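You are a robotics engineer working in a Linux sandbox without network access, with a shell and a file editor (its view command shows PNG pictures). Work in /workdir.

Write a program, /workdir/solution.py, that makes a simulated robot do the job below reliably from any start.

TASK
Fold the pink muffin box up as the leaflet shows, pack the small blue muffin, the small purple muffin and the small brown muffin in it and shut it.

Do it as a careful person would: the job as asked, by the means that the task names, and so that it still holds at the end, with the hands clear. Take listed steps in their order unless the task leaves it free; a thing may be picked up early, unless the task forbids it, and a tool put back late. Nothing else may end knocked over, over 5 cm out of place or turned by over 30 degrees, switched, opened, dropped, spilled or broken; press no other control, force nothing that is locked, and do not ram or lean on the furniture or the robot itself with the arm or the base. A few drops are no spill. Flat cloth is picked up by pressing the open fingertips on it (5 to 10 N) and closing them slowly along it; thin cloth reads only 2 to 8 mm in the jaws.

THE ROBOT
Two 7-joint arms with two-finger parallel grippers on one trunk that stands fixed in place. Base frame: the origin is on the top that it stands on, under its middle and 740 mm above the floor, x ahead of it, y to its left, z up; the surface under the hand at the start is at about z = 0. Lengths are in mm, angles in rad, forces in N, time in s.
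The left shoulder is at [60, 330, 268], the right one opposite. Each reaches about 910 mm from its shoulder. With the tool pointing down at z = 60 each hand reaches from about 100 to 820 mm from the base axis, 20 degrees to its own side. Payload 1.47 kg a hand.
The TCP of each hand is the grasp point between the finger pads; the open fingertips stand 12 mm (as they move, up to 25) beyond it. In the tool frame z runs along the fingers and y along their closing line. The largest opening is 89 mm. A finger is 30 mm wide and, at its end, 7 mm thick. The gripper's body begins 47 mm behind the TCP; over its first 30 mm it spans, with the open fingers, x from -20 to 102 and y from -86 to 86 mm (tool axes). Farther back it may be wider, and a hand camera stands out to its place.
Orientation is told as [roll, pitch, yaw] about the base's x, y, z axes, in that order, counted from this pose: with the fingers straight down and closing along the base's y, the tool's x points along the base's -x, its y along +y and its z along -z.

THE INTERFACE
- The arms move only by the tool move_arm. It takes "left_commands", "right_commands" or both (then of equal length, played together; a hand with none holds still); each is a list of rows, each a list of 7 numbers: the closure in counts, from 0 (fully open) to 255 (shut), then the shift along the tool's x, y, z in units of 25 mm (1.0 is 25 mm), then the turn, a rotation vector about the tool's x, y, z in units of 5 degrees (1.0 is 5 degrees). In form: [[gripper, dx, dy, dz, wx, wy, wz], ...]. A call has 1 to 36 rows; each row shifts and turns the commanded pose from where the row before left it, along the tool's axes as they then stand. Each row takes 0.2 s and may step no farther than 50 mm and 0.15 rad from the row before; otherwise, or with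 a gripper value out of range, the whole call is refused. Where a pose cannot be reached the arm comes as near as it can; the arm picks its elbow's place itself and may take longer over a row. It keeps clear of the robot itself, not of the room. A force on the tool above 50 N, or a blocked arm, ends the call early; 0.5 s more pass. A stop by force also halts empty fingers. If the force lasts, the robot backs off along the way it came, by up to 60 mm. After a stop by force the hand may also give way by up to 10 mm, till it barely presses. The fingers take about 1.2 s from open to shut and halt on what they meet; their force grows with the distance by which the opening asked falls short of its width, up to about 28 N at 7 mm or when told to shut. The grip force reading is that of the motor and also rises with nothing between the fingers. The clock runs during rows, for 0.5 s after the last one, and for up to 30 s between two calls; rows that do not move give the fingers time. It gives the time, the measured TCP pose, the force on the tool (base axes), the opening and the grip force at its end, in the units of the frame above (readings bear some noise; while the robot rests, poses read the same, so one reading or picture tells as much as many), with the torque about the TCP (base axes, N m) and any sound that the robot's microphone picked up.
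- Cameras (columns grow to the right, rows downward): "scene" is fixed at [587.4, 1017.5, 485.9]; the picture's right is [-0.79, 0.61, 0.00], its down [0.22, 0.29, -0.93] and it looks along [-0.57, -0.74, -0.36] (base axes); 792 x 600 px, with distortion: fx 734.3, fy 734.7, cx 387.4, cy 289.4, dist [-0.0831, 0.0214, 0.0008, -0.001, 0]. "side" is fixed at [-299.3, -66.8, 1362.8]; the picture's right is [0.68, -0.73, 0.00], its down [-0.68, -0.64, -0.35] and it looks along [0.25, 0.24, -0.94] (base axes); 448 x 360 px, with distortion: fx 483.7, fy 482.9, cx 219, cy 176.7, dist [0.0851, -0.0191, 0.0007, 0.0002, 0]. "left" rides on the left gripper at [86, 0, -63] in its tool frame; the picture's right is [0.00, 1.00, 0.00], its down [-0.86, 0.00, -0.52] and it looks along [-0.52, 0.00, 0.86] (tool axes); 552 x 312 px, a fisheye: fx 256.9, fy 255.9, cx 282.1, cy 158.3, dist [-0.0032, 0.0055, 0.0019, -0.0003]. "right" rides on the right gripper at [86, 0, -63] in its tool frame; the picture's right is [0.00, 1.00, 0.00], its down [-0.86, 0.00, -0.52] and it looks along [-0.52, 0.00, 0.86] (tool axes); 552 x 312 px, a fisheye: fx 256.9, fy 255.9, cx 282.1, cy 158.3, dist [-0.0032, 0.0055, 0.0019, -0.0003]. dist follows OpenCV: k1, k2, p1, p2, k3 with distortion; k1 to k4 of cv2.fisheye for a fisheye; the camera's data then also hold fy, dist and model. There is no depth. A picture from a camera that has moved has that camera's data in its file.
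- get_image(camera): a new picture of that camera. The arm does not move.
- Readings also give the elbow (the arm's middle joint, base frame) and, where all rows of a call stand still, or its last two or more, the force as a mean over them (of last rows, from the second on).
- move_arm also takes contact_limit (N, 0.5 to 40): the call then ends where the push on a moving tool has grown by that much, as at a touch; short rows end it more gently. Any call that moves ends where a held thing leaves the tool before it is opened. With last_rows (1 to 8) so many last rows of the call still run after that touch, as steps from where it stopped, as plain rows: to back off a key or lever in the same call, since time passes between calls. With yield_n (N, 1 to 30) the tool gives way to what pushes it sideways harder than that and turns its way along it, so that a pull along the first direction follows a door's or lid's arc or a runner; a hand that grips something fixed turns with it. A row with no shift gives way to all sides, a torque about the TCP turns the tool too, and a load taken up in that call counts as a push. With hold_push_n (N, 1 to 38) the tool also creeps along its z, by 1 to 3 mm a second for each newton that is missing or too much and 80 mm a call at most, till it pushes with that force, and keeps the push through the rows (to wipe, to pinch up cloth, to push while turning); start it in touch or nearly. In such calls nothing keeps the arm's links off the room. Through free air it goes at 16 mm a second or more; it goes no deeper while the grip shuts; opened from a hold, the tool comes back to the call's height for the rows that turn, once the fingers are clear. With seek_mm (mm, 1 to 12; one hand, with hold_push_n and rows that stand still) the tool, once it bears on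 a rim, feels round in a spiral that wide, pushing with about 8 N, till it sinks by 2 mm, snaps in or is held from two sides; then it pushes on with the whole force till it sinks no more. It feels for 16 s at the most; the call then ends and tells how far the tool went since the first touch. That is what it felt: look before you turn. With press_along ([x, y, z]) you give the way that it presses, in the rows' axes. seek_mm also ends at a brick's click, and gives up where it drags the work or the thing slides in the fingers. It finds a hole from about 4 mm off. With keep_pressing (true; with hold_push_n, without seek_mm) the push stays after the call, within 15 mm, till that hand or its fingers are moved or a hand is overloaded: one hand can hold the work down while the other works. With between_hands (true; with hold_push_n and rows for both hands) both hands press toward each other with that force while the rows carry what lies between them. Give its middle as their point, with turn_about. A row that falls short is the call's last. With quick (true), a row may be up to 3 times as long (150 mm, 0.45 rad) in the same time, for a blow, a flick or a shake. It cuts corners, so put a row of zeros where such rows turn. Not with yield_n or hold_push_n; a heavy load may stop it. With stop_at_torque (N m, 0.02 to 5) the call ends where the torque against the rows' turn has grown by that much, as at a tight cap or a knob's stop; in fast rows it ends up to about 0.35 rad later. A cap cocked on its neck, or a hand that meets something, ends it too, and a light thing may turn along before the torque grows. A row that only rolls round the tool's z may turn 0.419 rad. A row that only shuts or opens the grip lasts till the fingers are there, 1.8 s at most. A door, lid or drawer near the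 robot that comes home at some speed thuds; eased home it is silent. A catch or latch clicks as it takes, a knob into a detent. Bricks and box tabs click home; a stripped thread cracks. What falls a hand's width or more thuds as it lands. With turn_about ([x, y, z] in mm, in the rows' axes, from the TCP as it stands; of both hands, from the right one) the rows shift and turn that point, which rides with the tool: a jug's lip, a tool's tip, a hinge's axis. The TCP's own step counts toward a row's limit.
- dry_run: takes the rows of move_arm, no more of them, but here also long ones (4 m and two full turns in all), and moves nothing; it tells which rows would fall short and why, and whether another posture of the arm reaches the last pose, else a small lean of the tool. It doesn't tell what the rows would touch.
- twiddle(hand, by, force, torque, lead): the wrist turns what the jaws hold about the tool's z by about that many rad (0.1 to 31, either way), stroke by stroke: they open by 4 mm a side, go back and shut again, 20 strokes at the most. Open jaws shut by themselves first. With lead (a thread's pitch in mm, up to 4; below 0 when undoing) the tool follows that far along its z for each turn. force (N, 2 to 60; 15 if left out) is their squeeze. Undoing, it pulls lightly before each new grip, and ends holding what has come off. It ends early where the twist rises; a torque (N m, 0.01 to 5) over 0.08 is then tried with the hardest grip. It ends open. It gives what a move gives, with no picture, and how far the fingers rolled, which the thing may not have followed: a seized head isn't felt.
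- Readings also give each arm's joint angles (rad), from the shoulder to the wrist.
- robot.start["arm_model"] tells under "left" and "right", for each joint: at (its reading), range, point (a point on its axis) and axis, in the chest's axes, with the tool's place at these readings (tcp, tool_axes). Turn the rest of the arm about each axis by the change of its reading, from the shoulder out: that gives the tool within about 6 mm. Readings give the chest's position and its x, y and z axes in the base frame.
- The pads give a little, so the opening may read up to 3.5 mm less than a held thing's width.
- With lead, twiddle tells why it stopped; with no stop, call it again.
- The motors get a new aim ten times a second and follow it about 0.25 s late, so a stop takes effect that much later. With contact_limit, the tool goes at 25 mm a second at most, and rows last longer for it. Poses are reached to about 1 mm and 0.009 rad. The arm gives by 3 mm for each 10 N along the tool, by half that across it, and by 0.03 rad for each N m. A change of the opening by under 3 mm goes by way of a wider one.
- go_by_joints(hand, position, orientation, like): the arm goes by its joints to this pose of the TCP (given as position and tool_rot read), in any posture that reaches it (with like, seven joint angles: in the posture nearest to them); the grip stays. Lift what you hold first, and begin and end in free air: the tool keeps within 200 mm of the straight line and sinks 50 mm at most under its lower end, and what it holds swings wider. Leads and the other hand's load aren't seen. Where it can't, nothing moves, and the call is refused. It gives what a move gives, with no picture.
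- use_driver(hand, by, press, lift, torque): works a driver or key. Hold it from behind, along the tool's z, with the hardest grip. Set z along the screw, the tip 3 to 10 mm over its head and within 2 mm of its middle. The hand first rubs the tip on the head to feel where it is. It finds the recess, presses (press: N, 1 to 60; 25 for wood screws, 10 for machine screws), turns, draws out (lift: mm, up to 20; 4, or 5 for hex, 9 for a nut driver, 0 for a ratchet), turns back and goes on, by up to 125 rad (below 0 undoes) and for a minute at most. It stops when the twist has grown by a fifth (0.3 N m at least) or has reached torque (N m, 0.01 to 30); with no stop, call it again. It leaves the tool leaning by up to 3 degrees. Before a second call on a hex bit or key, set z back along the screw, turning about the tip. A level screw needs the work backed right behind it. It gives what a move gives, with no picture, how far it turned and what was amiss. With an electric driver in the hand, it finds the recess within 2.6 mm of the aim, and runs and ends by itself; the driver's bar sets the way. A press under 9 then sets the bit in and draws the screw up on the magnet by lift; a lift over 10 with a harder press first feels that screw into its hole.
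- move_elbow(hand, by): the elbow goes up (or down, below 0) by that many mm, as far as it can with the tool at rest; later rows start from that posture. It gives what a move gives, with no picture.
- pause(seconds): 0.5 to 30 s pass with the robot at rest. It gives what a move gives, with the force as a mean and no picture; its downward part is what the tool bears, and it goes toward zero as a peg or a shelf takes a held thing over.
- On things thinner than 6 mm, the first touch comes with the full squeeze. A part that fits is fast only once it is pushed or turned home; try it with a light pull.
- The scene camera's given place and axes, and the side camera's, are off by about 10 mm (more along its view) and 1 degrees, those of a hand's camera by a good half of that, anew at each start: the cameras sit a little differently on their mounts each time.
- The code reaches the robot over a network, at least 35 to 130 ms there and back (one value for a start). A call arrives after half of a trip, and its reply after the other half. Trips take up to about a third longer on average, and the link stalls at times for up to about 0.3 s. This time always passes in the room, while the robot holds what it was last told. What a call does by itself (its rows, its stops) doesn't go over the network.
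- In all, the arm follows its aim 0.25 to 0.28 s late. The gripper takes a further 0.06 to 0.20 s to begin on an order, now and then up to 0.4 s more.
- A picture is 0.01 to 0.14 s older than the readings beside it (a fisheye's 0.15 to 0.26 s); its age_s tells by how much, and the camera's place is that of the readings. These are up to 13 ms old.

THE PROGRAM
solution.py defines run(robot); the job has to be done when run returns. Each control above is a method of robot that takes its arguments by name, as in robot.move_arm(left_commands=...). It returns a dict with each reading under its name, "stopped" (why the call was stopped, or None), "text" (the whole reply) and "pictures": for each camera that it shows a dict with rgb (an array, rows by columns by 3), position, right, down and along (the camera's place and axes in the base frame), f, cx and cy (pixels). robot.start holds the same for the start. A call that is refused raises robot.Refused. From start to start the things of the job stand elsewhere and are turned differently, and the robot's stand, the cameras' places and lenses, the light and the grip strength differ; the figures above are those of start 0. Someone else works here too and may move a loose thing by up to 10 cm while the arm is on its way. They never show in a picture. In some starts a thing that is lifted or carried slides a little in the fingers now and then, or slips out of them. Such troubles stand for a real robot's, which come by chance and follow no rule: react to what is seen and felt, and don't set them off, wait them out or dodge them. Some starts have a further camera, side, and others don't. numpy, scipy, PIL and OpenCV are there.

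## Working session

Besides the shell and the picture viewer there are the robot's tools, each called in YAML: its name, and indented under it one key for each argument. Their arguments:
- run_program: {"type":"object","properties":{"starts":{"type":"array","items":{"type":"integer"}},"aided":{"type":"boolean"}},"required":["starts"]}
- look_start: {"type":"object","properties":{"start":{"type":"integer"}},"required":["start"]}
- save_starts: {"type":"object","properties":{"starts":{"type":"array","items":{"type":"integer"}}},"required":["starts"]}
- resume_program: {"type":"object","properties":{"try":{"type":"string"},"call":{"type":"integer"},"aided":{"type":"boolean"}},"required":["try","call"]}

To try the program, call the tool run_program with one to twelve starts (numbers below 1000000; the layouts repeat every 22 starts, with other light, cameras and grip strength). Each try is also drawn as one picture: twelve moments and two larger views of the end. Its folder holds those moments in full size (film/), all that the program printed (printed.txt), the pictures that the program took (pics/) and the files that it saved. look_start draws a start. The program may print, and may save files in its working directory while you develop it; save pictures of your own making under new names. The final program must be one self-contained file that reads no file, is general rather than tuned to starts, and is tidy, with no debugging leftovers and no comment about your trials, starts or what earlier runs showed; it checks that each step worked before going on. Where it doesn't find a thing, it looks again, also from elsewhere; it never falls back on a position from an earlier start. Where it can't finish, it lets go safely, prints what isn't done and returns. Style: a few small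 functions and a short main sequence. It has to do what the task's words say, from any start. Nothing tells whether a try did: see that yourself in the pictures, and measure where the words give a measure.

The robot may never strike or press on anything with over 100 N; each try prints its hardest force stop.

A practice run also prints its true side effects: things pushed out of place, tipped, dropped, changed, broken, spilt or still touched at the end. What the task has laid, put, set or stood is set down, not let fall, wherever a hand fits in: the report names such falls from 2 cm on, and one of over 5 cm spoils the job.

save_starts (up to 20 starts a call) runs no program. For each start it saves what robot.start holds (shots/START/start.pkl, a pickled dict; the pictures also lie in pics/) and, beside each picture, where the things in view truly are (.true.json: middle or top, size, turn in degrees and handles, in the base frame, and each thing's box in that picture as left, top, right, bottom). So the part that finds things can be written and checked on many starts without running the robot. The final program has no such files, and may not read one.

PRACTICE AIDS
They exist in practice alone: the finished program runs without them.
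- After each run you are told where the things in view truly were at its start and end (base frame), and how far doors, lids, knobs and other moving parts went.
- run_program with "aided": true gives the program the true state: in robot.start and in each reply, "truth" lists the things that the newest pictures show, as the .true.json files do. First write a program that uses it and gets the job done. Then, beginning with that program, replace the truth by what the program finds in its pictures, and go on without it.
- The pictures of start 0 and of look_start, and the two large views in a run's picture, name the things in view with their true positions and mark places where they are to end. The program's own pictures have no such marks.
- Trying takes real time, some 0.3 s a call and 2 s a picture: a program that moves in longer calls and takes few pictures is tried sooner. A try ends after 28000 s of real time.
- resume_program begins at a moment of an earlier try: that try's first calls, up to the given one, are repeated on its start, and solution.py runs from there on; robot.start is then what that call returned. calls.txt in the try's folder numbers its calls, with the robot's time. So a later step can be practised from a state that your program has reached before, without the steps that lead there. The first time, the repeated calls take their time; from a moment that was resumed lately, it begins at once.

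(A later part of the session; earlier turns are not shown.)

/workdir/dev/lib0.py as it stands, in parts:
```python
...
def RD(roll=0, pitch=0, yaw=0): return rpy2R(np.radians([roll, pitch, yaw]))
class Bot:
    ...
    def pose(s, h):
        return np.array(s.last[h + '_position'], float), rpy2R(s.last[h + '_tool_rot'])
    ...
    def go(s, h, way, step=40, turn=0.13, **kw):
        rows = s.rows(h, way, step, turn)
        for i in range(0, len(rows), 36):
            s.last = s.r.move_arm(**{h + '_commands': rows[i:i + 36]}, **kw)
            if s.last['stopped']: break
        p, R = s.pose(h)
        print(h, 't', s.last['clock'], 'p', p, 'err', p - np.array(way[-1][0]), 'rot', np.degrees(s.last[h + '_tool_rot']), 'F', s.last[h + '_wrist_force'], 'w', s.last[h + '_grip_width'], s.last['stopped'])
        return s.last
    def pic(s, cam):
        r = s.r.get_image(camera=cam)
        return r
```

View /workdir/v/a.png

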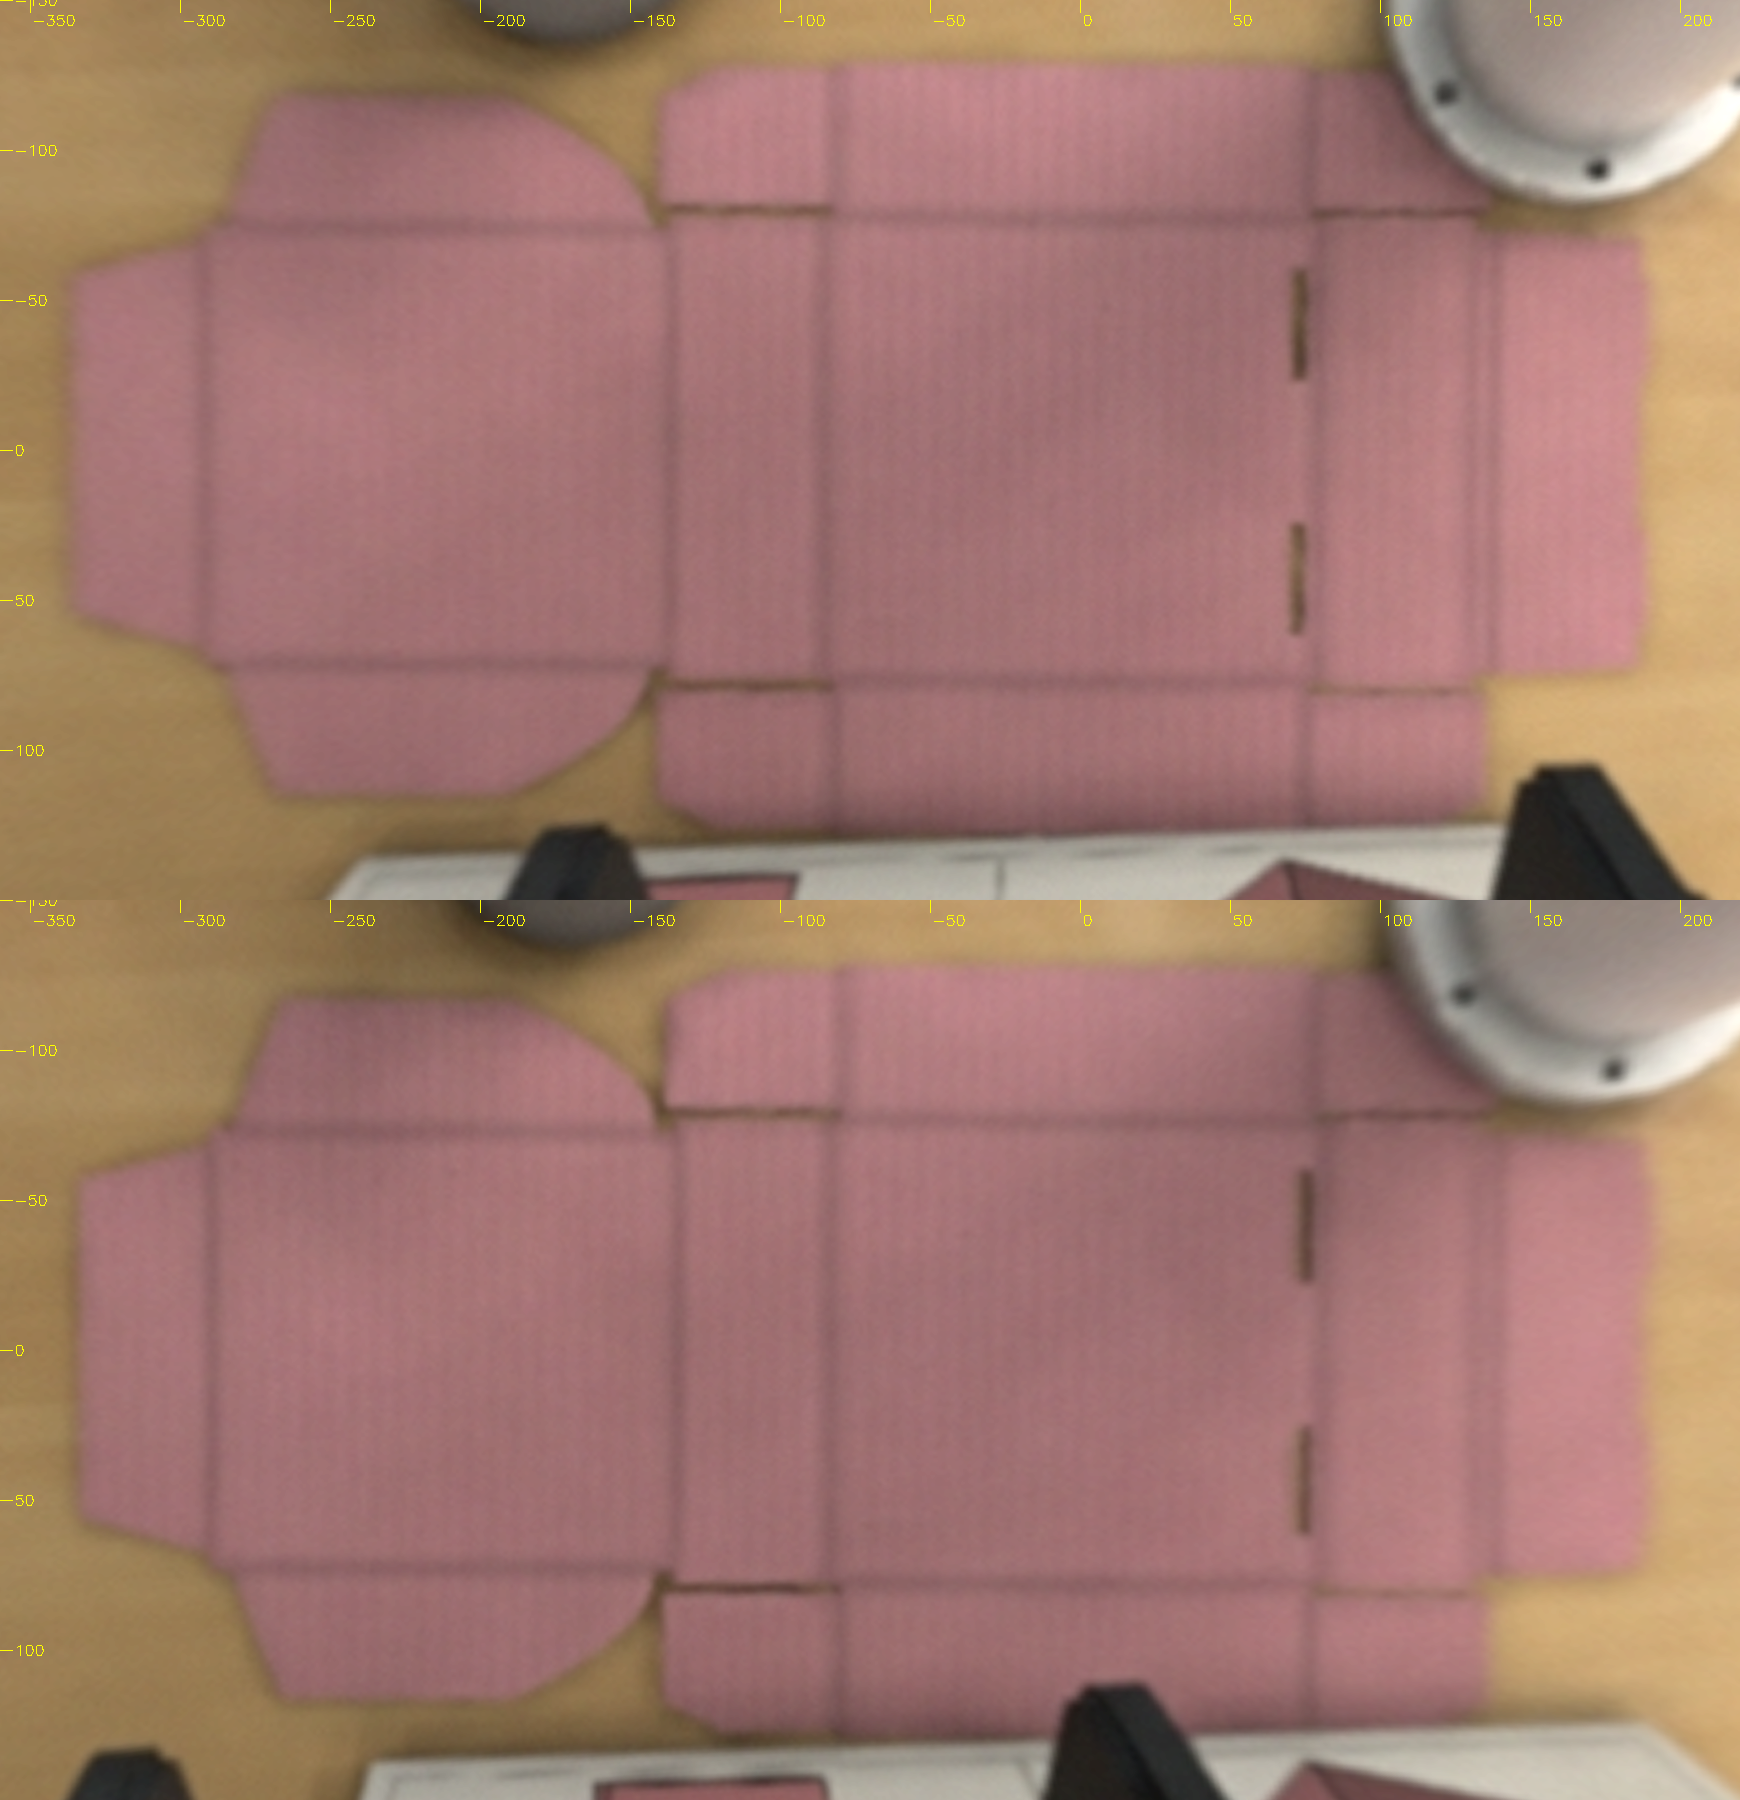

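```bash
cd /workdir; cat >> dev/lib0.py <<'E'
def truth(r):
    T = r.get('truth')
    if isinstance(T, dict): T = T.get('things', T)
    return {t['name'].replace('pink muffin box', 'B').strip(): t for t in T}
def show(r):
    T = truth(r)
    b = T.get('B')
    print('   box', b and (b['centre'], b['yaw'], b['tilt']), ' | '.join('%s %.0f' % (n[2:], t['now']) for n, t in sorted(T.items()) if 'now' in t))
E
cat > dev/e2.py <<'E'
def run(robot):
    b = Bot(robot)
    t0=time.time()
    print(type(robot.start['truth']))
    r = b.go('right', [((230,60,230), RD(0,20,0)),((194,60,60), RD(0,0,-4))])
    for i in range(4):
        r = robot.move_arm(right_commands=[[0,0,0,0,0,0,0]]); print(r['right_position'], r['right_tool_rot'])
    b.last=r
    for g in (0,64,128,192,255,100):
        b.grip['right']=g
        p,R=b.pose('right')
        r = b.go('right', [((194,130,40), RD(0,0,-4))]*3)
        r = b.go('right', [((194,130,0), RD(0,0,-4))], step=2, contact_limit=4)
        print(g, r['right_grip_width'], r['right_position'], r['right_wrist_force'], r['stopped'])
    show(r)
    r = robot.move_arm(right_commands=[[100,0,0,0,0,0,0]]*3, hold_push_n=10); print(r['text']); b.last=r
    r = b.go('right', [((180,-20,r['right_position'][2]), RD(0,0,0))], step=10, hold_push_n=10)
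    show(r)
    show(b.pic('scene'))
    r = b.go('right', [((180,-20,100), RD(0,0,0)),((250,-20,230), RD(0,30,0))])
    show(b.pic('right'))
    print(time.time()-t0)
E
cat dev/lib0.py dev/e2.py > solution.py
```

```text
(no output)
```

run_program:
  starts: [0]
  aided: true

```text
start 0: the program ran to its end; ended at 36 s after 22 calls; force stops 0; side effects: none; picture: runs/003_start0/film.png
truly, at the start (base frame, mm): pink muffin box middle [194.0, 155.0, 2.0], turned 176.0 degrees; small blue muffin middle [206.0, 473.0, 21.0], turned -111.0 degrees; pink muffin box inside top [194.0, 153.0, 3.0], turned 176.0 degrees; small purple muffin middle [121.0, 497.0, 21.0], turned -41.0 degrees; small brown muffin middle [42.0, 537.0, 21.0], turned 29.0 degrees; box leaflet middle [417.0, 121.0, 133.0], turned -92.0 degrees; pink muffin box left back ear middle [289.0, 41.0, 2.0], turned to 0.0 degrees (shut 90.0, open 0.0); pink muffin box left side middle [296.0, 148.0, 2.0], turned to -0.0 degrees (shut 90.0, open 0.0); pink muffin box left lid wing middle [271.0, -64.0, 2.0], turned to 0.0 degrees (shut 90.0, open 0.0); pink muffin box back wall middle [187.0, 48.0, 2.0], turned to -0.0 degrees (shut 90.0, open 0.0); pink muffin box left front ear middle [303.0, 255.0, 2.0], turned to -0.0 degrees (shut 90.0, open 0.0); pink muffin box lid middle [180.0, -54.0, 2.0], turned to 0.0 degrees (shut 90.0, open 0.0); folded blue t-shirt middle [292.0, 871.0, 31.0], turned -89.0 degrees; long platter middle [123.0, 501.0, 6.0], turned 69.0 degrees; folded navy t-shirt middle [295.0, 875.0, 10.0], turned -91.0 degrees; pink muffin box front wall middle [202.0, 262.0, 2.0], turned to -0.0 degrees (shut 90.0, open 0.0)
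truly, at the end (base frame, mm): pink muffin box middle [186.0, 88.0, 2.0], turned 178.0 degrees; small blue muffin middle [206.0, 473.0, 21.0], turned -111.0 degrees; pink muffin box inside top [186.0, 87.0, 3.0], turned 178.0 degrees; small purple muffin middle [121.0, 497.0, 21.0], turned -41.0 degrees; small brown muffin middle [42.0, 537.0, 21.0], turned 29.0 degrees; pink muffin box back wall middle [181.0, -19.0, 2.0], turned to 0.0 degrees (shut 90.0, open 0.0); pink muffin box lid middle [178.0, -121.0, 2.0], turned to -0.0 degrees (shut 90.0, open 0.0); pink muffin box right back ear middle [80.0, -14.0, 2.0], turned to 0.3 degrees (shut 90.0, open 0.0); pink muffin box left back ear middle [283.0, -22.0, 2.0], turned to 0.2 degrees (shut 90.0, open 0.0); pink muffin box right lid wing middle [86.0, -121.0, 2.0], turned to 0.5 degrees (shut 90.0, open 0.0); pink muffin box left lid wing middle [269.0, -128.0, 2.0], turned to 0.2 degrees (shut 90.0, open 0.0); pink muffin box right side middle [84.0, 92.0, 2.0], turned to 0.3 degrees (shut 90.0, open 0.0); pink muffin box left side middle [288.0, 84.0, 2.0], turned to 0.2 degrees (shut 90.0, open 0.0); pink muffin box lid flap middle [174.0, -218.0, 2.0], turned to 0.0 degrees (shut 90.0, open 0.0); pink muffin box front wall middle [190.0, 196.0, 2.0], turned to 0.1 degrees (shut 90.0, open 0.0); pink muffin box right front ear middle [88.0, 200.0, 2.0], turned to 0.2 degrees (shut 90.0, open 0.0)
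truly, parts that move: pink muffin box left back ear turns from 90 (shut) to 0 (open) degrees: 0 at the start, 0 to 0.2 on the way, 0.2 at the end; pink muffin box left side turns from 90 (shut) to 0 (open) degrees: -0 at the start, -0 to 0.2 on the way, 0.2 at the end; pink muffin box left lid wing turns from 90 (shut) to 0 (open) degrees: 0 at the start, 0 to 0.2 on the way, 0.2 at the end; pink muffin box back wall turns from 90 (shut) to 0 (open) degrees: -0 at the start, -0 to -0 on the way, 0 at the end; pink muffin box left front ear turns from 90 (shut) to 0 (open) degrees: -0 at the start, -0 to -0 on the way, -0 at the end; pink muffin box lid turns from 90 (shut) to 0 (open) degrees: 0 at the start, 0 to 0 on the way, -0 at the end; pink muffin box front wall turns from 90 (shut) to 0 (open) degrees: -0 at the start, -0 to 0.1 on the way, 0.1 at the end; pink muffin box right back ear turns from 90 (shut) to 0 (open) degrees: 0 at the start, 0 to 0.3 on the way, 0.3 at the end
right t 29.7 p [194.3 129.3  25.3] err [ 0.3 -0.7 25.3] rot [-0.1  0.  -3.9] F [0.4, 0.8, 0.5] w 53.6 stopped in row 11 (right hand): the force on the tool changed by as much as was asked; the commanded pose now lies on the row's line, as far along as the tool got
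100 53.6 [194.3, 129.3, 25.3] [0.4, 0.8, 0.5] stopped in row 11 (right hand): the force on the tool changed by as much as was asked; the commanded pose now lies on the row's line, as far along as the tool got
   box ([194.0, 155.0, 2.0], 176.0, 0) back wall 0 | front wall 0 | inner wall -0 | left back ear 0 | left front ear -0 | left side 0 | lid -0 | right back ear 0 | right front ear -0 | right side 0 | wall top -0
clock: 30.9
left_position: [68.1, 730.3, 283.1]
left_tool_rot: [0.0, 0.0, 0.0]
left_wrist_force: [0.0, 0.2, -0.1]
left_mean force: [-0.15, -0.04, -0.02]
left_moment: [0.02, -0.02, 0.02]
left_grip_width: 88.9
left_grip_force: 0.1
left_joint angles: [-1.541, -0.262, -0.009, 2.154, -0.002, 1.25, 1.593]
left_elbow: [56.5, 305.7, 564.1]
right_position: [194.3, 130.1, 24.9]
right_tool_rot: [-0.002, -0.002, -0.068]
right_wrist_force: [-1.1, -3.4, 11.5]
right_mean force: [-0.21, -2.15, 8.93]
right_moment: [-0.17, 0.03, -0.03]
right_grip_width: 54.7
right_grip_force: 3.7
right_joint angles: [1.023, 0.391, 0.26, 2.203, -0.187, 0.569, -1.653]
right_elbow: [128.9, -187.6, 518.0]
right joints allow a turn about the tool's z of: [5.411, -1.92]
chest position: [-0.1, -0.1, 267.8]
chest axes: [[1.0, 0.0, 0.0001], [0.0, 1.0, 0.0], [-0.0001, 0.0, 1.0]]
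right t 34.6 p [181.1 -15.2  24.4] err [ 1.1  4.8 -0.5] rot [ 1.3 -0.1 -0.1] F [0.2, 4.8, 9.8] w 55.0 None
   box ([186.0, 89.0, 2.0], 178.0, 0) back wall 0 | front wall 0 | left back ear 0 | left lid wing 0 | left side 0 | lid -0 | lid flap 0 | right back ear 0 | right front ear 0 | right lid wing 0 | right side 0
   box ([186.0, 89.0, 2.0], 178.0, 0) back wall 0 | front wall 0 | left back ear 0 | left lid wing 0 | left side 0 | lid -0 | lid flap 0 | right back ear 0 | right front ear 0 | right lid wing 0 | right side 0
right t 35.8 p [181.  -18.9  50.5] err [ -69.     1.1 -179.5] rot [ 0.4  0.1 -0.1] F [0.2, 1.3, 0.4] w 53.5 stopped in row 3 (right hand): the held thing left the tool; the commanded pose is now the measured one
   box ([186.0, 88.0, 2.0], 178.0, 0) back wall 0 | front wall 0 | left back ear 0 | left lid wing 0 | left side 0 | lid -0 | lid flap 0 | right back ear 0 | right front ear 0 | right lid wing 0 | right side 0
39.22989296913147
```

```bash
cd /workdir; d=$(ls -d runs/* | tail -1); head -c 3000 $d/printed.txt
```

```text
<class 'list'>
right t 2.6 p [195.5  59.1  60.8] err [ 1.5 -0.9  0.8] rot [-0.3  0.2 -3.9] F [-0.2, 0.0, -0.4] w 88.9 None
[195.5, 59.0, 60.8] [-0.003, 0.002, -0.068]
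[195.5, 59.0, 60.8] [-0.003, 0.002, -0.068]
[195.5, 59.0, 60.8] [-0.003, 0.002, -0.068]
[195.5, 59.0, 60.8] [-0.003, 0.002, -0.068]
right t 7.1 p [192.9 130.4  38.8] err [-1.1  0.4 -1.2] rot [ 0.3 -0.1 -4. ] F [-1.1, -0.5, 0.3] w 88.9 None
right t 10.7 p [194.7 130.9  15.3] err [ 0.7  0.9 15.3] rot [ 0.2 -0.1 -4. ] F [-0.4, -0.5, 0.4] w 88.9 stopped in row 15 (right hand): the force on the tool changed by as much as was asked; the commanded pose now lies on the row's line, as far along as the tool got
0 88.9 [194.7, 130.9, 15.3] [-0.4, -0.5, 0.4] stopped in row 15 (right hand): the force on the tool changed by as much as was asked; the commanded pose now lies on the row's line, as far along as the tool got
right t 11.9 p [195.1 128.2  39.2] err [ 1.1 -1.8 -0.8] rot [-0.2  0.1 -4. ] F [-0.9, 0.1, 0.4] w 66.8 None
right t 14.8 p [192.8 131.3  22.4] err [-1.2  1.3 22.4] rot [-0.1  0.1 -4.1] F [0.8, -0.7, 1.6] w 67.0 stopped in row 12 (right hand): the force on the tool changed by as much as was asked; the commanded pose now lies on the row's line, as far along as the tool got
64 67.0 [192.8, 131.3, 22.4] [0.8, -0.7, 1.6] stopped in row 12 (right hand): the force on the tool changed by as much as was asked; the commanded pose now lies on the row's line, as far along as the tool got
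right t 15.9 p [194.5 129.8  40.6] err [ 0.5 -0.2  0.6] rot [ 0.2 -0.2 -4. ] F [-0.3, -0.5, 0.0] w 43.9 None
right t 18.4 p [193.5 130.4  26.8] err [-0.5  0.4 26.8] rot [ 0.2 -0.1 -4. ] F [0.0, 0.1, 2.2] w 43.9 stopped in row 9 (right hand): the force on the tool changed by as much as was asked; the commanded pose now lies on the row's line, as far along as the tool got
128 43.9 [193.5, 130.4, 26.8] [0.0, 0.1, 2.2] stopped in row 9 (right hand): the force on the tool changed by as much as was asked; the commanded pose now lies on the row's line, as far along as the tool got
right t 19.6 p [194.  130.   39.5] err [ 0.   0.  -0.5] rot [-0.2  0.1 -4. ] F [-0.1, -0.4, 0.5] w 22.0 None
right t 21.8 p [193.7 129.1  28.2] err [-0.3 -0.9 28.2] rot [-0.2  0.1 -4. ] F [-0.1, -2.0, 1.2] w 22.0 stopped in row 8 (right hand): the force on the tool changed by as much as was asked; the commanded pose now lies on the row's line, as far along as the tool got
192 22.0 [193.7, 129.1, 28.2] [-0.1, -2.0, 1.2] stopped in row 8 (right hand): the force on the tool changed by as much as was asked; the commanded pose now lies on the row's line, as far along as the tool got
right t 23.0 p [193.8 129.9  40.1] err [-0.2 -0.1  0.1] rot [ 0.2 -0.2 -4. ] F [0.5, 0.3, 0.1] w 0.0 None
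right t 25.3 p [194.5 131.4  27.3] err [ 0.5  1.4 27.3] rot [ 0.2 -0.2 -4. ] F [0.3, -0.8, -0.2] w 0.0 stopped in row 8 (right hand): the force on the tool changed by as much as was asked; the commanded pose now lies on the row's line, as far along as the tool g
```

View /workdir/runs/003_start0/film.png

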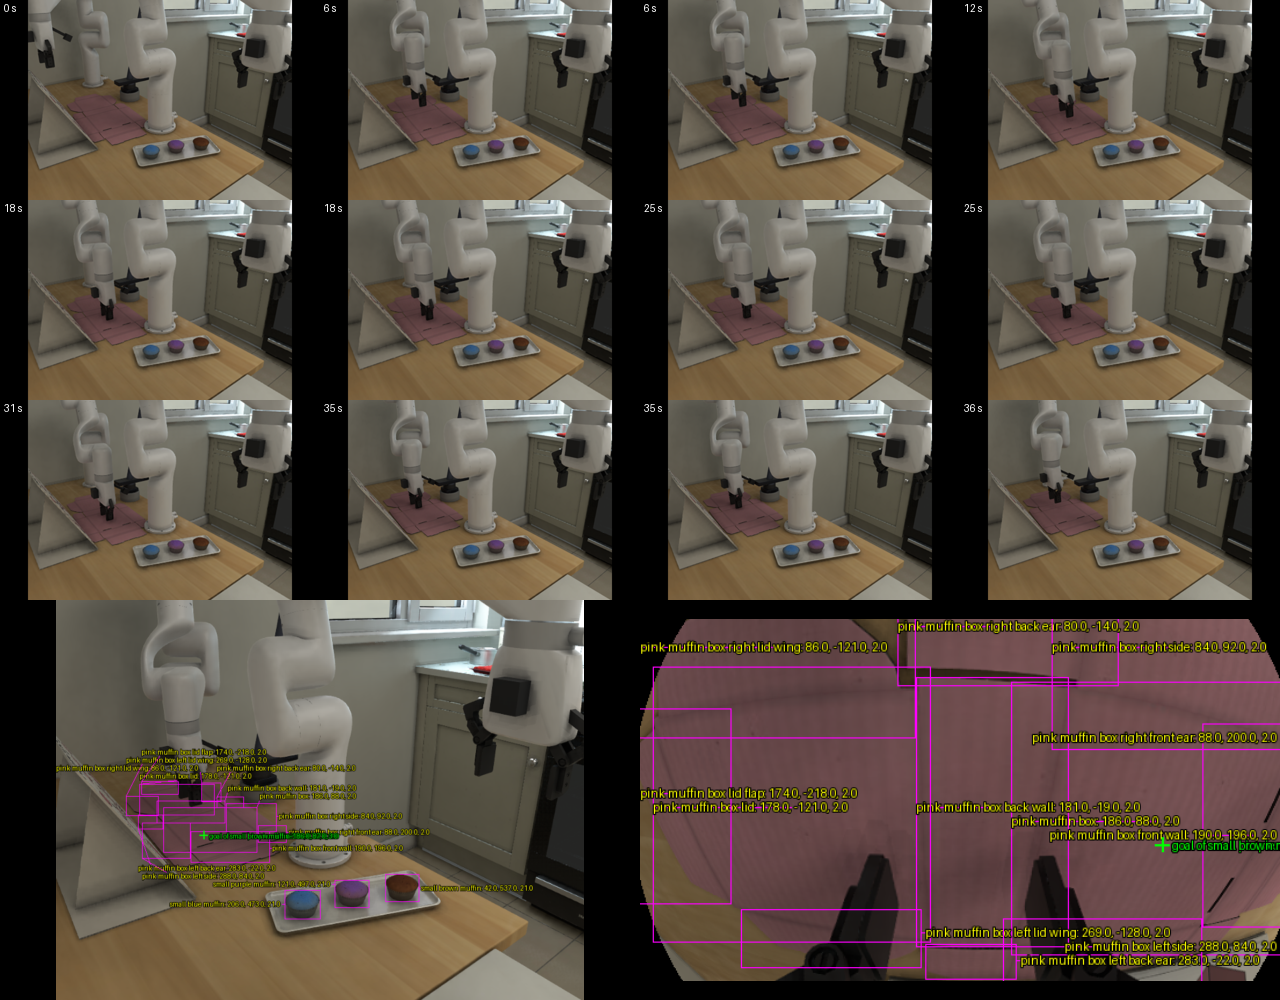

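```bash
cd /workdir; cat > dev/lib0.py <<'E'
import numpy as np, cv2, time, os, pickle
from scipy.spatial.transform import Rotation as Rot
np.set_printoptions(precision=1, suppress=True, linewidth=200)
R0 = np.diag([-1.0, 1.0, -1.0])
HANDS = ('left', 'right')
def rpy2R(r): return Rot.from_euler('xyz', r).as_matrix() @ R0
def R2rpy(R): return Rot.from_matrix(R @ R0).as_euler('xyz')
def RD(roll=0, pitch=0, yaw=0): return rpy2R(np.radians([roll, pitch, yaw]))
def rot(axis, deg): return Rot.from_rotvec(np.radians(deg) * np.array(axis, float) / np.linalg.norm(axis)).as_matrix()
X, Y, Z = np.eye(3)
def tipz(w): return 12.3 - 42.04 + np.sqrt(55 ** 2 - (w / 2 - 8.98) ** 2)
def counts(w): return float(np.clip((1 - w / 88.9) * 255, 0, 255))
LOG = open('log.txt', 'w')
def log(*a): print(*a, file=LOG, flush=True)
SHORT = {'back wall':'BW','front wall':'FW','inner wall':'IW','wall top':'WT','left back ear':'LBE','left front ear':'LFE','left side':'LS','right back ear':'RBE','right front ear':'RFE','right side':'RS','lid':'LID','lid flap':'FL','left lid wing':'LW','right lid wing':'RW'}
def truth(r):
    return {t['name'].replace('pink muffin box', 'B').strip(): t for t in r.get('truth', [])}
def state(r):
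    T = truth(r); b = T.get('B')
    return 'box %s ' % (b and (b['centre'], b['yaw'], b['tilt']),) + ' '.join('%s %.0f' % (SHORT.get(n[2:], n), t['now']) for n, t in sorted(T.items()) if 'now' in t and abs(t['now']) > 1.5)
class Bot:
    def __init__(s, robot):
        s.r = robot; s.last = robot.start; s.n = 0
        s.w = {h: s.last[h + '_grip_width'] for h in HANDS}
        s.cmd = {h: s.pose(h) for h in HANDS}
    def pose(s, h):
        return np.array(s.last[h + '_position'], float), rpy2R(s.last[h + '_tool_rot'])
    def force(s, h):
        return np.array(s.last.get(h + '_mean force', s.last[h + '_wrist_force']))
    def rows(s, h, way, step=40, turn=0.13):
        p, R = s.cmd[h]; out = []; w0 = s.w[h]
        for w in way:
            q, Q = np.array(w[0], float), w[1]
            w1 = w[2] if len(w) > 2 and w[2] is not None else w0
            rv = Rot.from_matrix(R.T @ Q).as_rotvec()
            n = max(1, int(np.ceil(max(np.linalg.norm(q - p) / step, np.linalg.norm(rv) / turn) - 1e-6)))
            for i in range(1, n + 1):
                out.append((p + (q - p) * i / n, R @ Rot.from_rotvec(rv * i / n).as_matrix(), w0 + (w1 - w0) * i / n))
            p, R, w0 = q, Q, w1
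        return out
    def play(s, poses, tag='', **kw):
        n = max(len(v) for v in poses.values())
        poses = {h: v + [v[-1]] * (n - len(v)) for h, v in poses.items()}
        for i in range(0, n, 36):
            args = {}
            for h, v in poses.items():
                p, R = s.cmd[h]; rows = []
                for q, Q, w in v[i:i + 36]:
                    rows.append([float(x) for x in (counts(w), *(R.T @ (q - p) / 25), *(np.degrees(Rot.from_matrix(R.T @ Q).as_rotvec()) / 5))])
                    p, R = q, Q
                args[h + '_commands'] = rows; s.cmd[h] = (p, R); s.w[h] = w
            s.last = s.r.move_arm(**args, **kw); s.n += 1
            if s.last['stopped'] or 'hold_push_n' in kw:
                for h in poses: s.cmd[h] = s.pose(h)
            if s.last['stopped']: break
        for h in poses:
            p, R = s.pose(h)
            log('#%d' % s.n, tag, h[0].upper(), 'p', p, 'e', p - poses[h][-1][0], 'r', np.degrees(s.last[h + '_tool_rot']), 'F', s.force(h), 'w', s.last[h + '_grip_width'], (s.last['stopped'] or '')[:70])
        log('      ', state(s.last), [l for l in s.last['text'].split('\n') if 'sound' in l or 'short' in l or 'hear' in l] or '')
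        return s.last
    def go(s, h, way, step=40, turn=0.13, still=0, tag='', **kw):
        v = s.rows(h, way, step, turn)
        return s.play({h: v + [v[-1]] * still}, tag, **kw)
    def go2(s, ways, step=40, turn=0.13, still=0, tag='', **kw):
        P = {h: s.rows(h, w, step, turn) for h, w in ways.items()}
        return s.play({h: v + [v[-1]] * still for h, v in P.items()}, tag, **kw)
    def pic(s, cam):
        r = s.r.get_image(camera=cam); s.n += 1
        log('#%d pic' % s.n, cam, state(r))
        return r
def tcp(tip, R, w=0, side=0):
    "TCP that puts the middle of the tips (side 0) or one pad's end (side +-1) at tip"
    return np.array(tip, float) - R @ np.array([0, side * w / 2, tipz(w)])
def frame(r):
    b = truth(r)['B']
    Rb = rot(Z, b['yaw'] - 180); c = np.array([b['centre'][0], b['centre'][1], 0.0])
    return c, Rb
E
cat > dev/e3.py <<'E'
def run(robot):
    b = Bot(robot)
    R=RD(0,0,0)
    b.go('right', [((230,-100,230), RD(0,20,0),0),((230,-240,60), R,0),((230,-240,30), R,0)])
    b.go('right', [((230,-240,10), R)], step=2, contact_limit=4,tag='table')
    p=b.pose('right')[0]
    b.go('right', [(p, R)], still=4, hold_push_n=10,tag='press')
    for k in range(3):
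        p=b.pose('right')[0]
        b.go('right', [(p+[0,15,0], R)], step=3, hold_push_n=10,tag='slide')
    b.go('right', [(p+[0,15,40], R)]); b.go('right', [(p+[0,15,40], R)])
    b.go('right', [((194,100,60), R),((194,100,32), R)])
    b.go('right', [((194,100,10), R)], step=2, contact_limit=4,tag='card')
    p=b.pose('right')[0]
    b.go('right', [(p, R)], still=4, hold_push_n=10,tag='press')
    for k in range(6):
        p=b.pose('right')[0]
        b.go('right', [(p+[0,-25,0], R)], step=5, hold_push_n=10,tag='slide')
    for k in range(3):
        p=b.pose('right')[0]
        b.go('right', [(p+[-25,0,0], R)], step=5, hold_push_n=10,tag='slidex')
    for k in range(3):
        p=b.pose('right')[0]
        b.go('right', [(p+[25,0,0], R)], step=5, hold_push_n=3,tag='slidex3')
E
cat > dev/mk <<'E'
#!/bin/bash
cd /workdir; cat dev/lib0.py dev/$1.py > solution.py; python3 -m py_compile solution.py
E
cat > dev/lg <<'E'
#!/bin/bash
cd /workdir; d=$(ls -d runs/* | tail -1); echo $d; tail -n ${1:-200} $d/log.txt
E
chmod +x dev/mk dev/lg; dev/mk e3
```

```text
(no output)
```

run_program:
  starts: [0]
  aided: true

```text
start 0: the program ran to its end; ended at 35 s after 23 calls; force stops 0; side effects: muffin box back is still touched; picture: runs/004_start0/film.png
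truly, at the start (base frame, mm): pink muffin box middle [194.0, 155.0, 2.0], turned 176.0 degrees; small blue muffin middle [206.0, 473.0, 21.0], turned -111.0 degrees; pink muffin box inside top [194.0, 153.0, 3.0], turned 176.0 degrees; small purple muffin middle [121.0, 497.0, 21.0], turned -41.0 degrees; small brown muffin middle [42.0, 537.0, 21.0], turned 29.0 degrees; box leaflet middle [417.0, 121.0, 133.0], turned -92.0 degrees; pink muffin box left back ear middle [289.0, 41.0, 2.0], turned to 0.0 degrees (shut 90.0, open 0.0); pink muffin box left side middle [296.0, 148.0, 2.0], turned to -0.0 degrees (shut 90.0, open 0.0); pink muffin box left lid wing middle [271.0, -64.0, 2.0], turned to 0.0 degrees (shut 90.0, open 0.0); pink muffin box back wall middle [187.0, 48.0, 2.0], turned to -0.0 degrees (shut 90.0, open 0.0); pink muffin box left front ear middle [303.0, 255.0, 2.0], turned to -0.0 degrees (shut 90.0, open 0.0); pink muffin box lid middle [180.0, -54.0, 2.0], turned to 0.0 degrees (shut 90.0, open 0.0); folded blue t-shirt middle [292.0, 871.0, 31.0], turned -89.0 degrees; long platter middle [123.0, 501.0, 6.0], turned 69.0 degrees; folded navy t-shirt middle [295.0, 875.0, 10.0], turned -91.0 degrees; pink muffin box front wall middle [202.0, 262.0, 2.0], turned to -0.0 degrees (shut 90.0, open 0.0)
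truly, at the end (base frame, mm): pink muffin box middle [169.0, 56.0, 2.0], turned -179.0 degrees; small blue muffin middle [206.0, 473.0, 21.0], turned -111.0 degrees; pink muffin box inside top [169.0, 54.0, 3.0], turned -179.0 degrees; small purple muffin middle [121.0, 497.0, 21.0], turned -41.0 degrees; small brown muffin middle [42.0, 537.0, 21.0], turned 29.0 degrees; pink muffin box back wall middle [170.0, -51.0, 2.0], turned to 0.0 degrees (shut 90.0, open 0.0); pink muffin box left back ear middle [272.0, -50.0, 2.0], turned to 0.1 degrees (shut 90.0, open 0.0); pink muffin box lid middle [171.0, -153.0, 2.0], turned to 0.0 degrees (shut 90.0, open 0.0); pink muffin box left lid wing middle [263.0, -156.0, 2.0], turned to 0.3 degrees (shut 90.0, open 0.0); pink muffin box right back ear middle [68.0, -52.0, 2.0], turned to 0.2 degrees (shut 90.0, open 0.0); pink muffin box left side middle [271.0, 57.0, 2.0], turned to 0.3 degrees (shut 90.0, open 0.0); pink muffin box right lid wing middle [79.0, -157.0, 2.0], turned to 0.2 degrees (shut 90.0, open 0.0); pink muffin box right side middle [67.0, 55.0, 2.0], turned to 0.2 degrees (shut 90.0, open 0.0); pink muffin box lid flap middle [172.0, -251.0, 2.0], turned to 0.0 degrees (shut 90.0, open 0.0); pink muffin box front wall middle [168.0, 163.0, 2.0], turned to -0.0 degrees (shut 90.0, open 0.0); pink muffin box left front ear middle [270.0, 164.0, 2.0], turned to -0.0 degrees (shut 90.0, open 0.0)
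truly, parts that move: pink muffin box left back ear turns from 90 (shut) to 0 (open) degrees: 0 at the start, 0 to 0.1 on the way, 0.1 at the end; pink muffin box left side turns from 90 (shut) to 0 (open) degrees: -0 at the start, -0 to 0.3 on the way, 0.3 at the end; pink muffin box left lid wing turns from 90 (shut) to 0 (open) degrees: 0 at the start, 0 to 0.3 on the way, 0.3 at the end; pink muffin box back wall turns from 90 (shut) to 0 (open) degrees: -0 at the start, -0 to -0 on the way, 0 at the end; pink muffin box left front ear turns from 90 (shut) to 0 (open) degrees: -0 at the start, -0 to -0 on the way, -0 at the end; pink muffin box lid turns from 90 (shut) to 0 (open) degrees: 0 at the start, 0 to 0 on the way, 0 at the end; pink muffin box front wall turns from 90 (shut) to 0 (open) degrees: -0 at the start, -0 to -0 on the way, -0 at the end; pink muffin box lid flap turns from 90 (shut) to 0 (open) degrees: 0 at the start, 0 to 0 on the way, 0 at the end
```

```bash
cd /workdir; dev/lg
```

```text
runs/004_start0
#1  R p [258.  -74.7 233.6] e [ 28.  165.3 203.6] r [-0.5 16.6  0.1] F [-0.2  0.2 -0.1] w 15.4 stopped in row 6 (right hand): the arm was blocked; the commanded pose
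       box ([194.0, 155.0, 2.0], 176.0, 0)  
#2 table R p [256.8 -76.6 227.6] e [ 26.8 163.4 217.6] r [-0.9 16.1  0.2] F [-0.9 -0.5  0.8] w 0.2 stopped in row 5 (right hand): the arm was blocked (forearm on somethi
       box ([194.0, 155.0, 2.0], 176.0, 0)  
#3 press R p [257.4 -75.8 226.8] e [ 0.6  0.8 -0.8] r [-1.2 15.3  0.4] F [ 0.2  0.1 -0.5] w 0.2 stopped in row 2 (right hand): the arm was blocked (forearm on somethi
       box ([194.0, 155.0, 2.0], 176.0, 0)  
#4 slide R p [254.8 -73.1 222.2] e [ -2.6 -12.3  -4.6] r [-1.4 13.5  0.5] F [ 0.   0.6 -0.6] w 0.2 stopped in row 3 (right hand): the arm was blocked (forearm on somethi
       box ([194.0, 155.0, 2.0], 176.0, 0)  
#5 slide R p [252.8 -68.9 216.3] e [ -2.  -10.8  -5.9] r [-1.6 10.9  0.8] F [-0.4  0.1  0.2] w 0.2 stopped in row 3 (right hand): the arm was blocked (forearm on somethi
       box ([194.0, 155.0, 2.0], 176.0, 0)  
#6 slide R p [250.9 -63.8 210.2] e [-1.9 -9.9 -6.1] r [-1.3  8.2  0.9] F [ 0.3 -0.2  0.8] w 0.2 stopped in row 3 (right hand): the arm was blocked (forearm on somethi
       box ([194.0, 155.0, 2.0], 176.0, 0)  
#7  R p [248.8 -46.3 219.4] e [ -4.    7.6 -36.9] r [-2.   5.6  0.9] F [ 0.2 -0.3  1. ] w 0.2 stopped in row 2 (right hand): the arm was blocked (forearm on somethi
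       box ([194.0, 155.0, 2.0], 176.0, 0)  
#8  R p [250.9 -47.7 239.5] e [ -1.9   6.2 -16.8] r [-1.   2.3  0.7] F [ 0.4 -0.1 -0.2] w 0.2 stopped in row 1 (right hand): the arm was blocked (forearm on somethi
       box ([194.0, 155.0, 2.0], 176.0, 0)  
#9  R p [194.4  97.6  31.7] e [ 0.4 -2.4 -0.3] r [ 0.   0.1 -0.1] F [-0.7  0.8  0.7] w 0.2 
       box ([194.0, 155.0, 2.0], 176.0, 0)  
#10 card R p [194.5  99.   27.4] e [ 0.5 -1.  17.4] r [ 0.   0.1 -0.1] F [0.6 0.3 1.8] w 0.2 stopped in row 4 (right hand): the force on the tool changed by as muc
       box ([194.0, 155.0, 2.0], 176.0, 0)  
#11 press R p [194.6  99.3  27.1] e [ 0.1  0.3 -0.3] r [ 0.1  0.1 -0.1] F [-0.7 -3.5 10. ] w 0.2 
       box ([195.0, 155.0, 2.0], 176.0, 0)  
#12 slide R p [194.9  78.7  27.3] e [0.3 4.4 0.2] r [ 1.  -0.2 -0.1] F [-0.3  4.5 10.9] w 0.2 
       box ([195.0, 140.0, 2.0], 177.0, 0)  
#13 slide R p [195.1  53.5  27.3] e [ 0.2 -0.2  0. ] r [-0.3  0.   0.4] F [0.  3.8 7.6] w 0.2 
       box ([194.0, 122.0, 2.0], 177.0, 0)  
#14 slide R p [195.3  28.9  27.5] e [0.2 0.4 0.2] r [-0.4  0.   0.1] F [ 0.1  3.1 10. ] w 0.2 
       box ([195.0, 103.0, 2.0], 178.0, 0)  
#15 slide R p [194.9   4.   27.2] e [-0.4  0.1 -0.3] r [ 0.2 -0.1 -0.1] F [-2.1  4.1 10.3] w 0.2 
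       box ([194.0, 86.0, 2.0], 178.0, 0)  
#16 slide R p [195.2 -21.3  27. ] e [ 0.3 -0.3 -0.2] r [ 0.1 -0.2 -0.2] F [-1.   3.5 10.4] w 0.2 
       box ([193.0, 68.0, 2.0], 179.0, 0)  
#17 slide R p [195.6 -46.7  27.3] e [ 0.4 -0.4  0.3] r [0.1 0.1 0. ] F [0.4 2.9 8.1] w 0.2 
       box ([192.0, 50.0, 2.0], 180.0, 0)  
#18 slidex R p [172.2 -48.9  27.3] e [ 1.6 -2.2  0. ] r [-0.2  0.  -0.3] F [ 4.5 -0.6 10.5] w 0.2 
       box ([174.0, 50.0, 2.0], 180.0, 0)  
#19 slidex R p [146.1 -50.1  27. ] e [-1.1 -1.2 -0.3] r [-0.4  0.1  0.1] F [ 3.9 -0.6  9.5] w 0.2 
       box ([156.0, 51.0, 2.0], 179.0, 0)  
#20 slidex R p [120.9 -49.3  27. ] e [-0.2  0.8  0. ] r [-0.3  0.   0. ] F [ 5.5 -2.1 12.6] w 0.2 
       box ([137.0, 54.0, 2.0], 179.0, 0)  
#21 slidex3 R p [143.9 -52.3  27.4] e [-2.  -3.   0.4] r [-0.4  0.2  0.2] F [-0.3  0.1  0.9] w 0.2 
       box ([148.0, 54.0, 2.0], 179.0, 0)  
#22 slidex3 R p [169.1 -51.5  27.3] e [ 0.2  0.8 -0.1] r [0.4 0.2 0.4] F [-1.3  0.   4.2] w 0.2 
       box ([160.0, 55.0, 2.0], -180.0, 0)  
#23 slidex3 R p [193.8 -51.8  27.3] e [-0.3 -0.3  0. ] r [ 0.  -0.1 -0.1] F [-2.  -1.1  4.1] w 0.2 
       box ([169.0, 56.0, 2.0], -179.0, 0)  
```

```bash
cd /workdir; ls runs/004_start0/film; cat runs/004_start0/calls.txt | head -5
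```

```text
00_0s.png
01_6s.png
02_6s.png
03_13s.png
04_13s.png
05_19s.png
06_19s.png
07_25s.png
08_25s.png
09_31s.png
10_31s.png
11_35s.png
1 2.4 s move_arm
2 3.9 s move_arm
3 4.7 s move_arm
4 5.7 s move_arm
5 6.8 s move_arm
```

View /workdir/runs/004_start0/film.png

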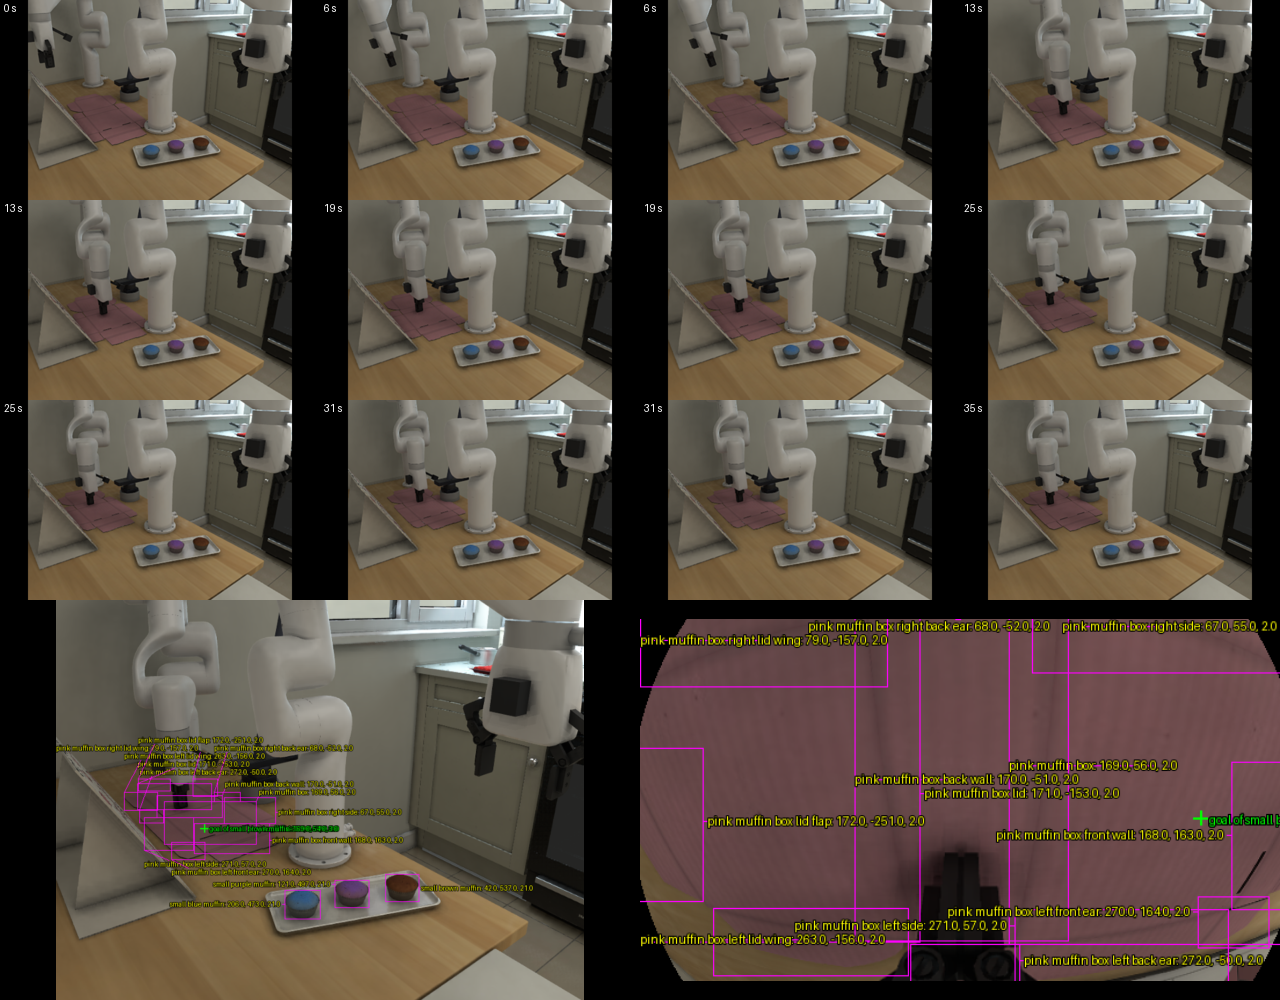

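```bash
cd /workdir; sed -i "s/(s.last\['stopped'\] or '')\[:70\])/short(s.last['stopped']))/" dev/lib0.py; cat >> dev/lib0.py <<'E'
def short(t):
    if not t: return ''
    t = t.replace('the force on the tool changed by as much as was asked', 'TOUCH').replace('stopped in ', '')
    return t.split('; the commanded')[0]
def lift(b, h, dz=40):
    p, R = b.pose(h)
    for i in range(3):
        if not b.go(h, [(p + [0, 0, dz], R)], tag='lift')['stopped']: break
E
cat > dev/e4.py <<'E'
def run(robot):
    b = Bot(robot); h='right'
    lift(b,h)
    c,Rb = frame(b.pic('scene'))
    o = Rb@X; C = c+76.5*o
    Rv = Rb@RD(0,0,90); ax = np.cross(o,Z)
    def hand(phi, din, w, z=3.0):
        R = rot(ax,phi)@Rv
        return (tcp(C-din*o+z*Z,R,w,+1),R,w)
    b.go(h,[hand(-1.5,10,66,40),hand(-1.5,10,66,8)],still=2)
    b.go(h,[hand(-1.5,10,66,-5)],step=2,contact_limit=4,tag='touch')
    p,R=b.pose(h); z0=(p+R@[0,33,tipz(66)])[2]; log('z0',z0)
    zp=z0-3
    b.go(h,[hand(-1.5,10,66,zp)],still=3,tag='press')
    b.go(h,[hand(-1.5,10,57,zp)],still=4,tag='pinch'); log(b.last['right_grip_force'])
    for phi,w in [(3,57),(8,56),(15,55),(25,54),(35,53),(25,45),(15,35),(5,25),(0,15)]:
        b.go(h,[hand(phi,10,w,zp)],turn=0.03,still=3,tag='phi %d'%phi); log(b.last['right_grip_force'],b.last['right_moment'])
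    b.pic('scene'); b.pic('right')
    b.go(h,[hand(0,10,66,zp)],still=8,tag='open')
    log(state(robot.pause(seconds=5)))
    lift(b,h)
    b.pic('scene')
E
dev/mk e4
```

```text
(no output)
```

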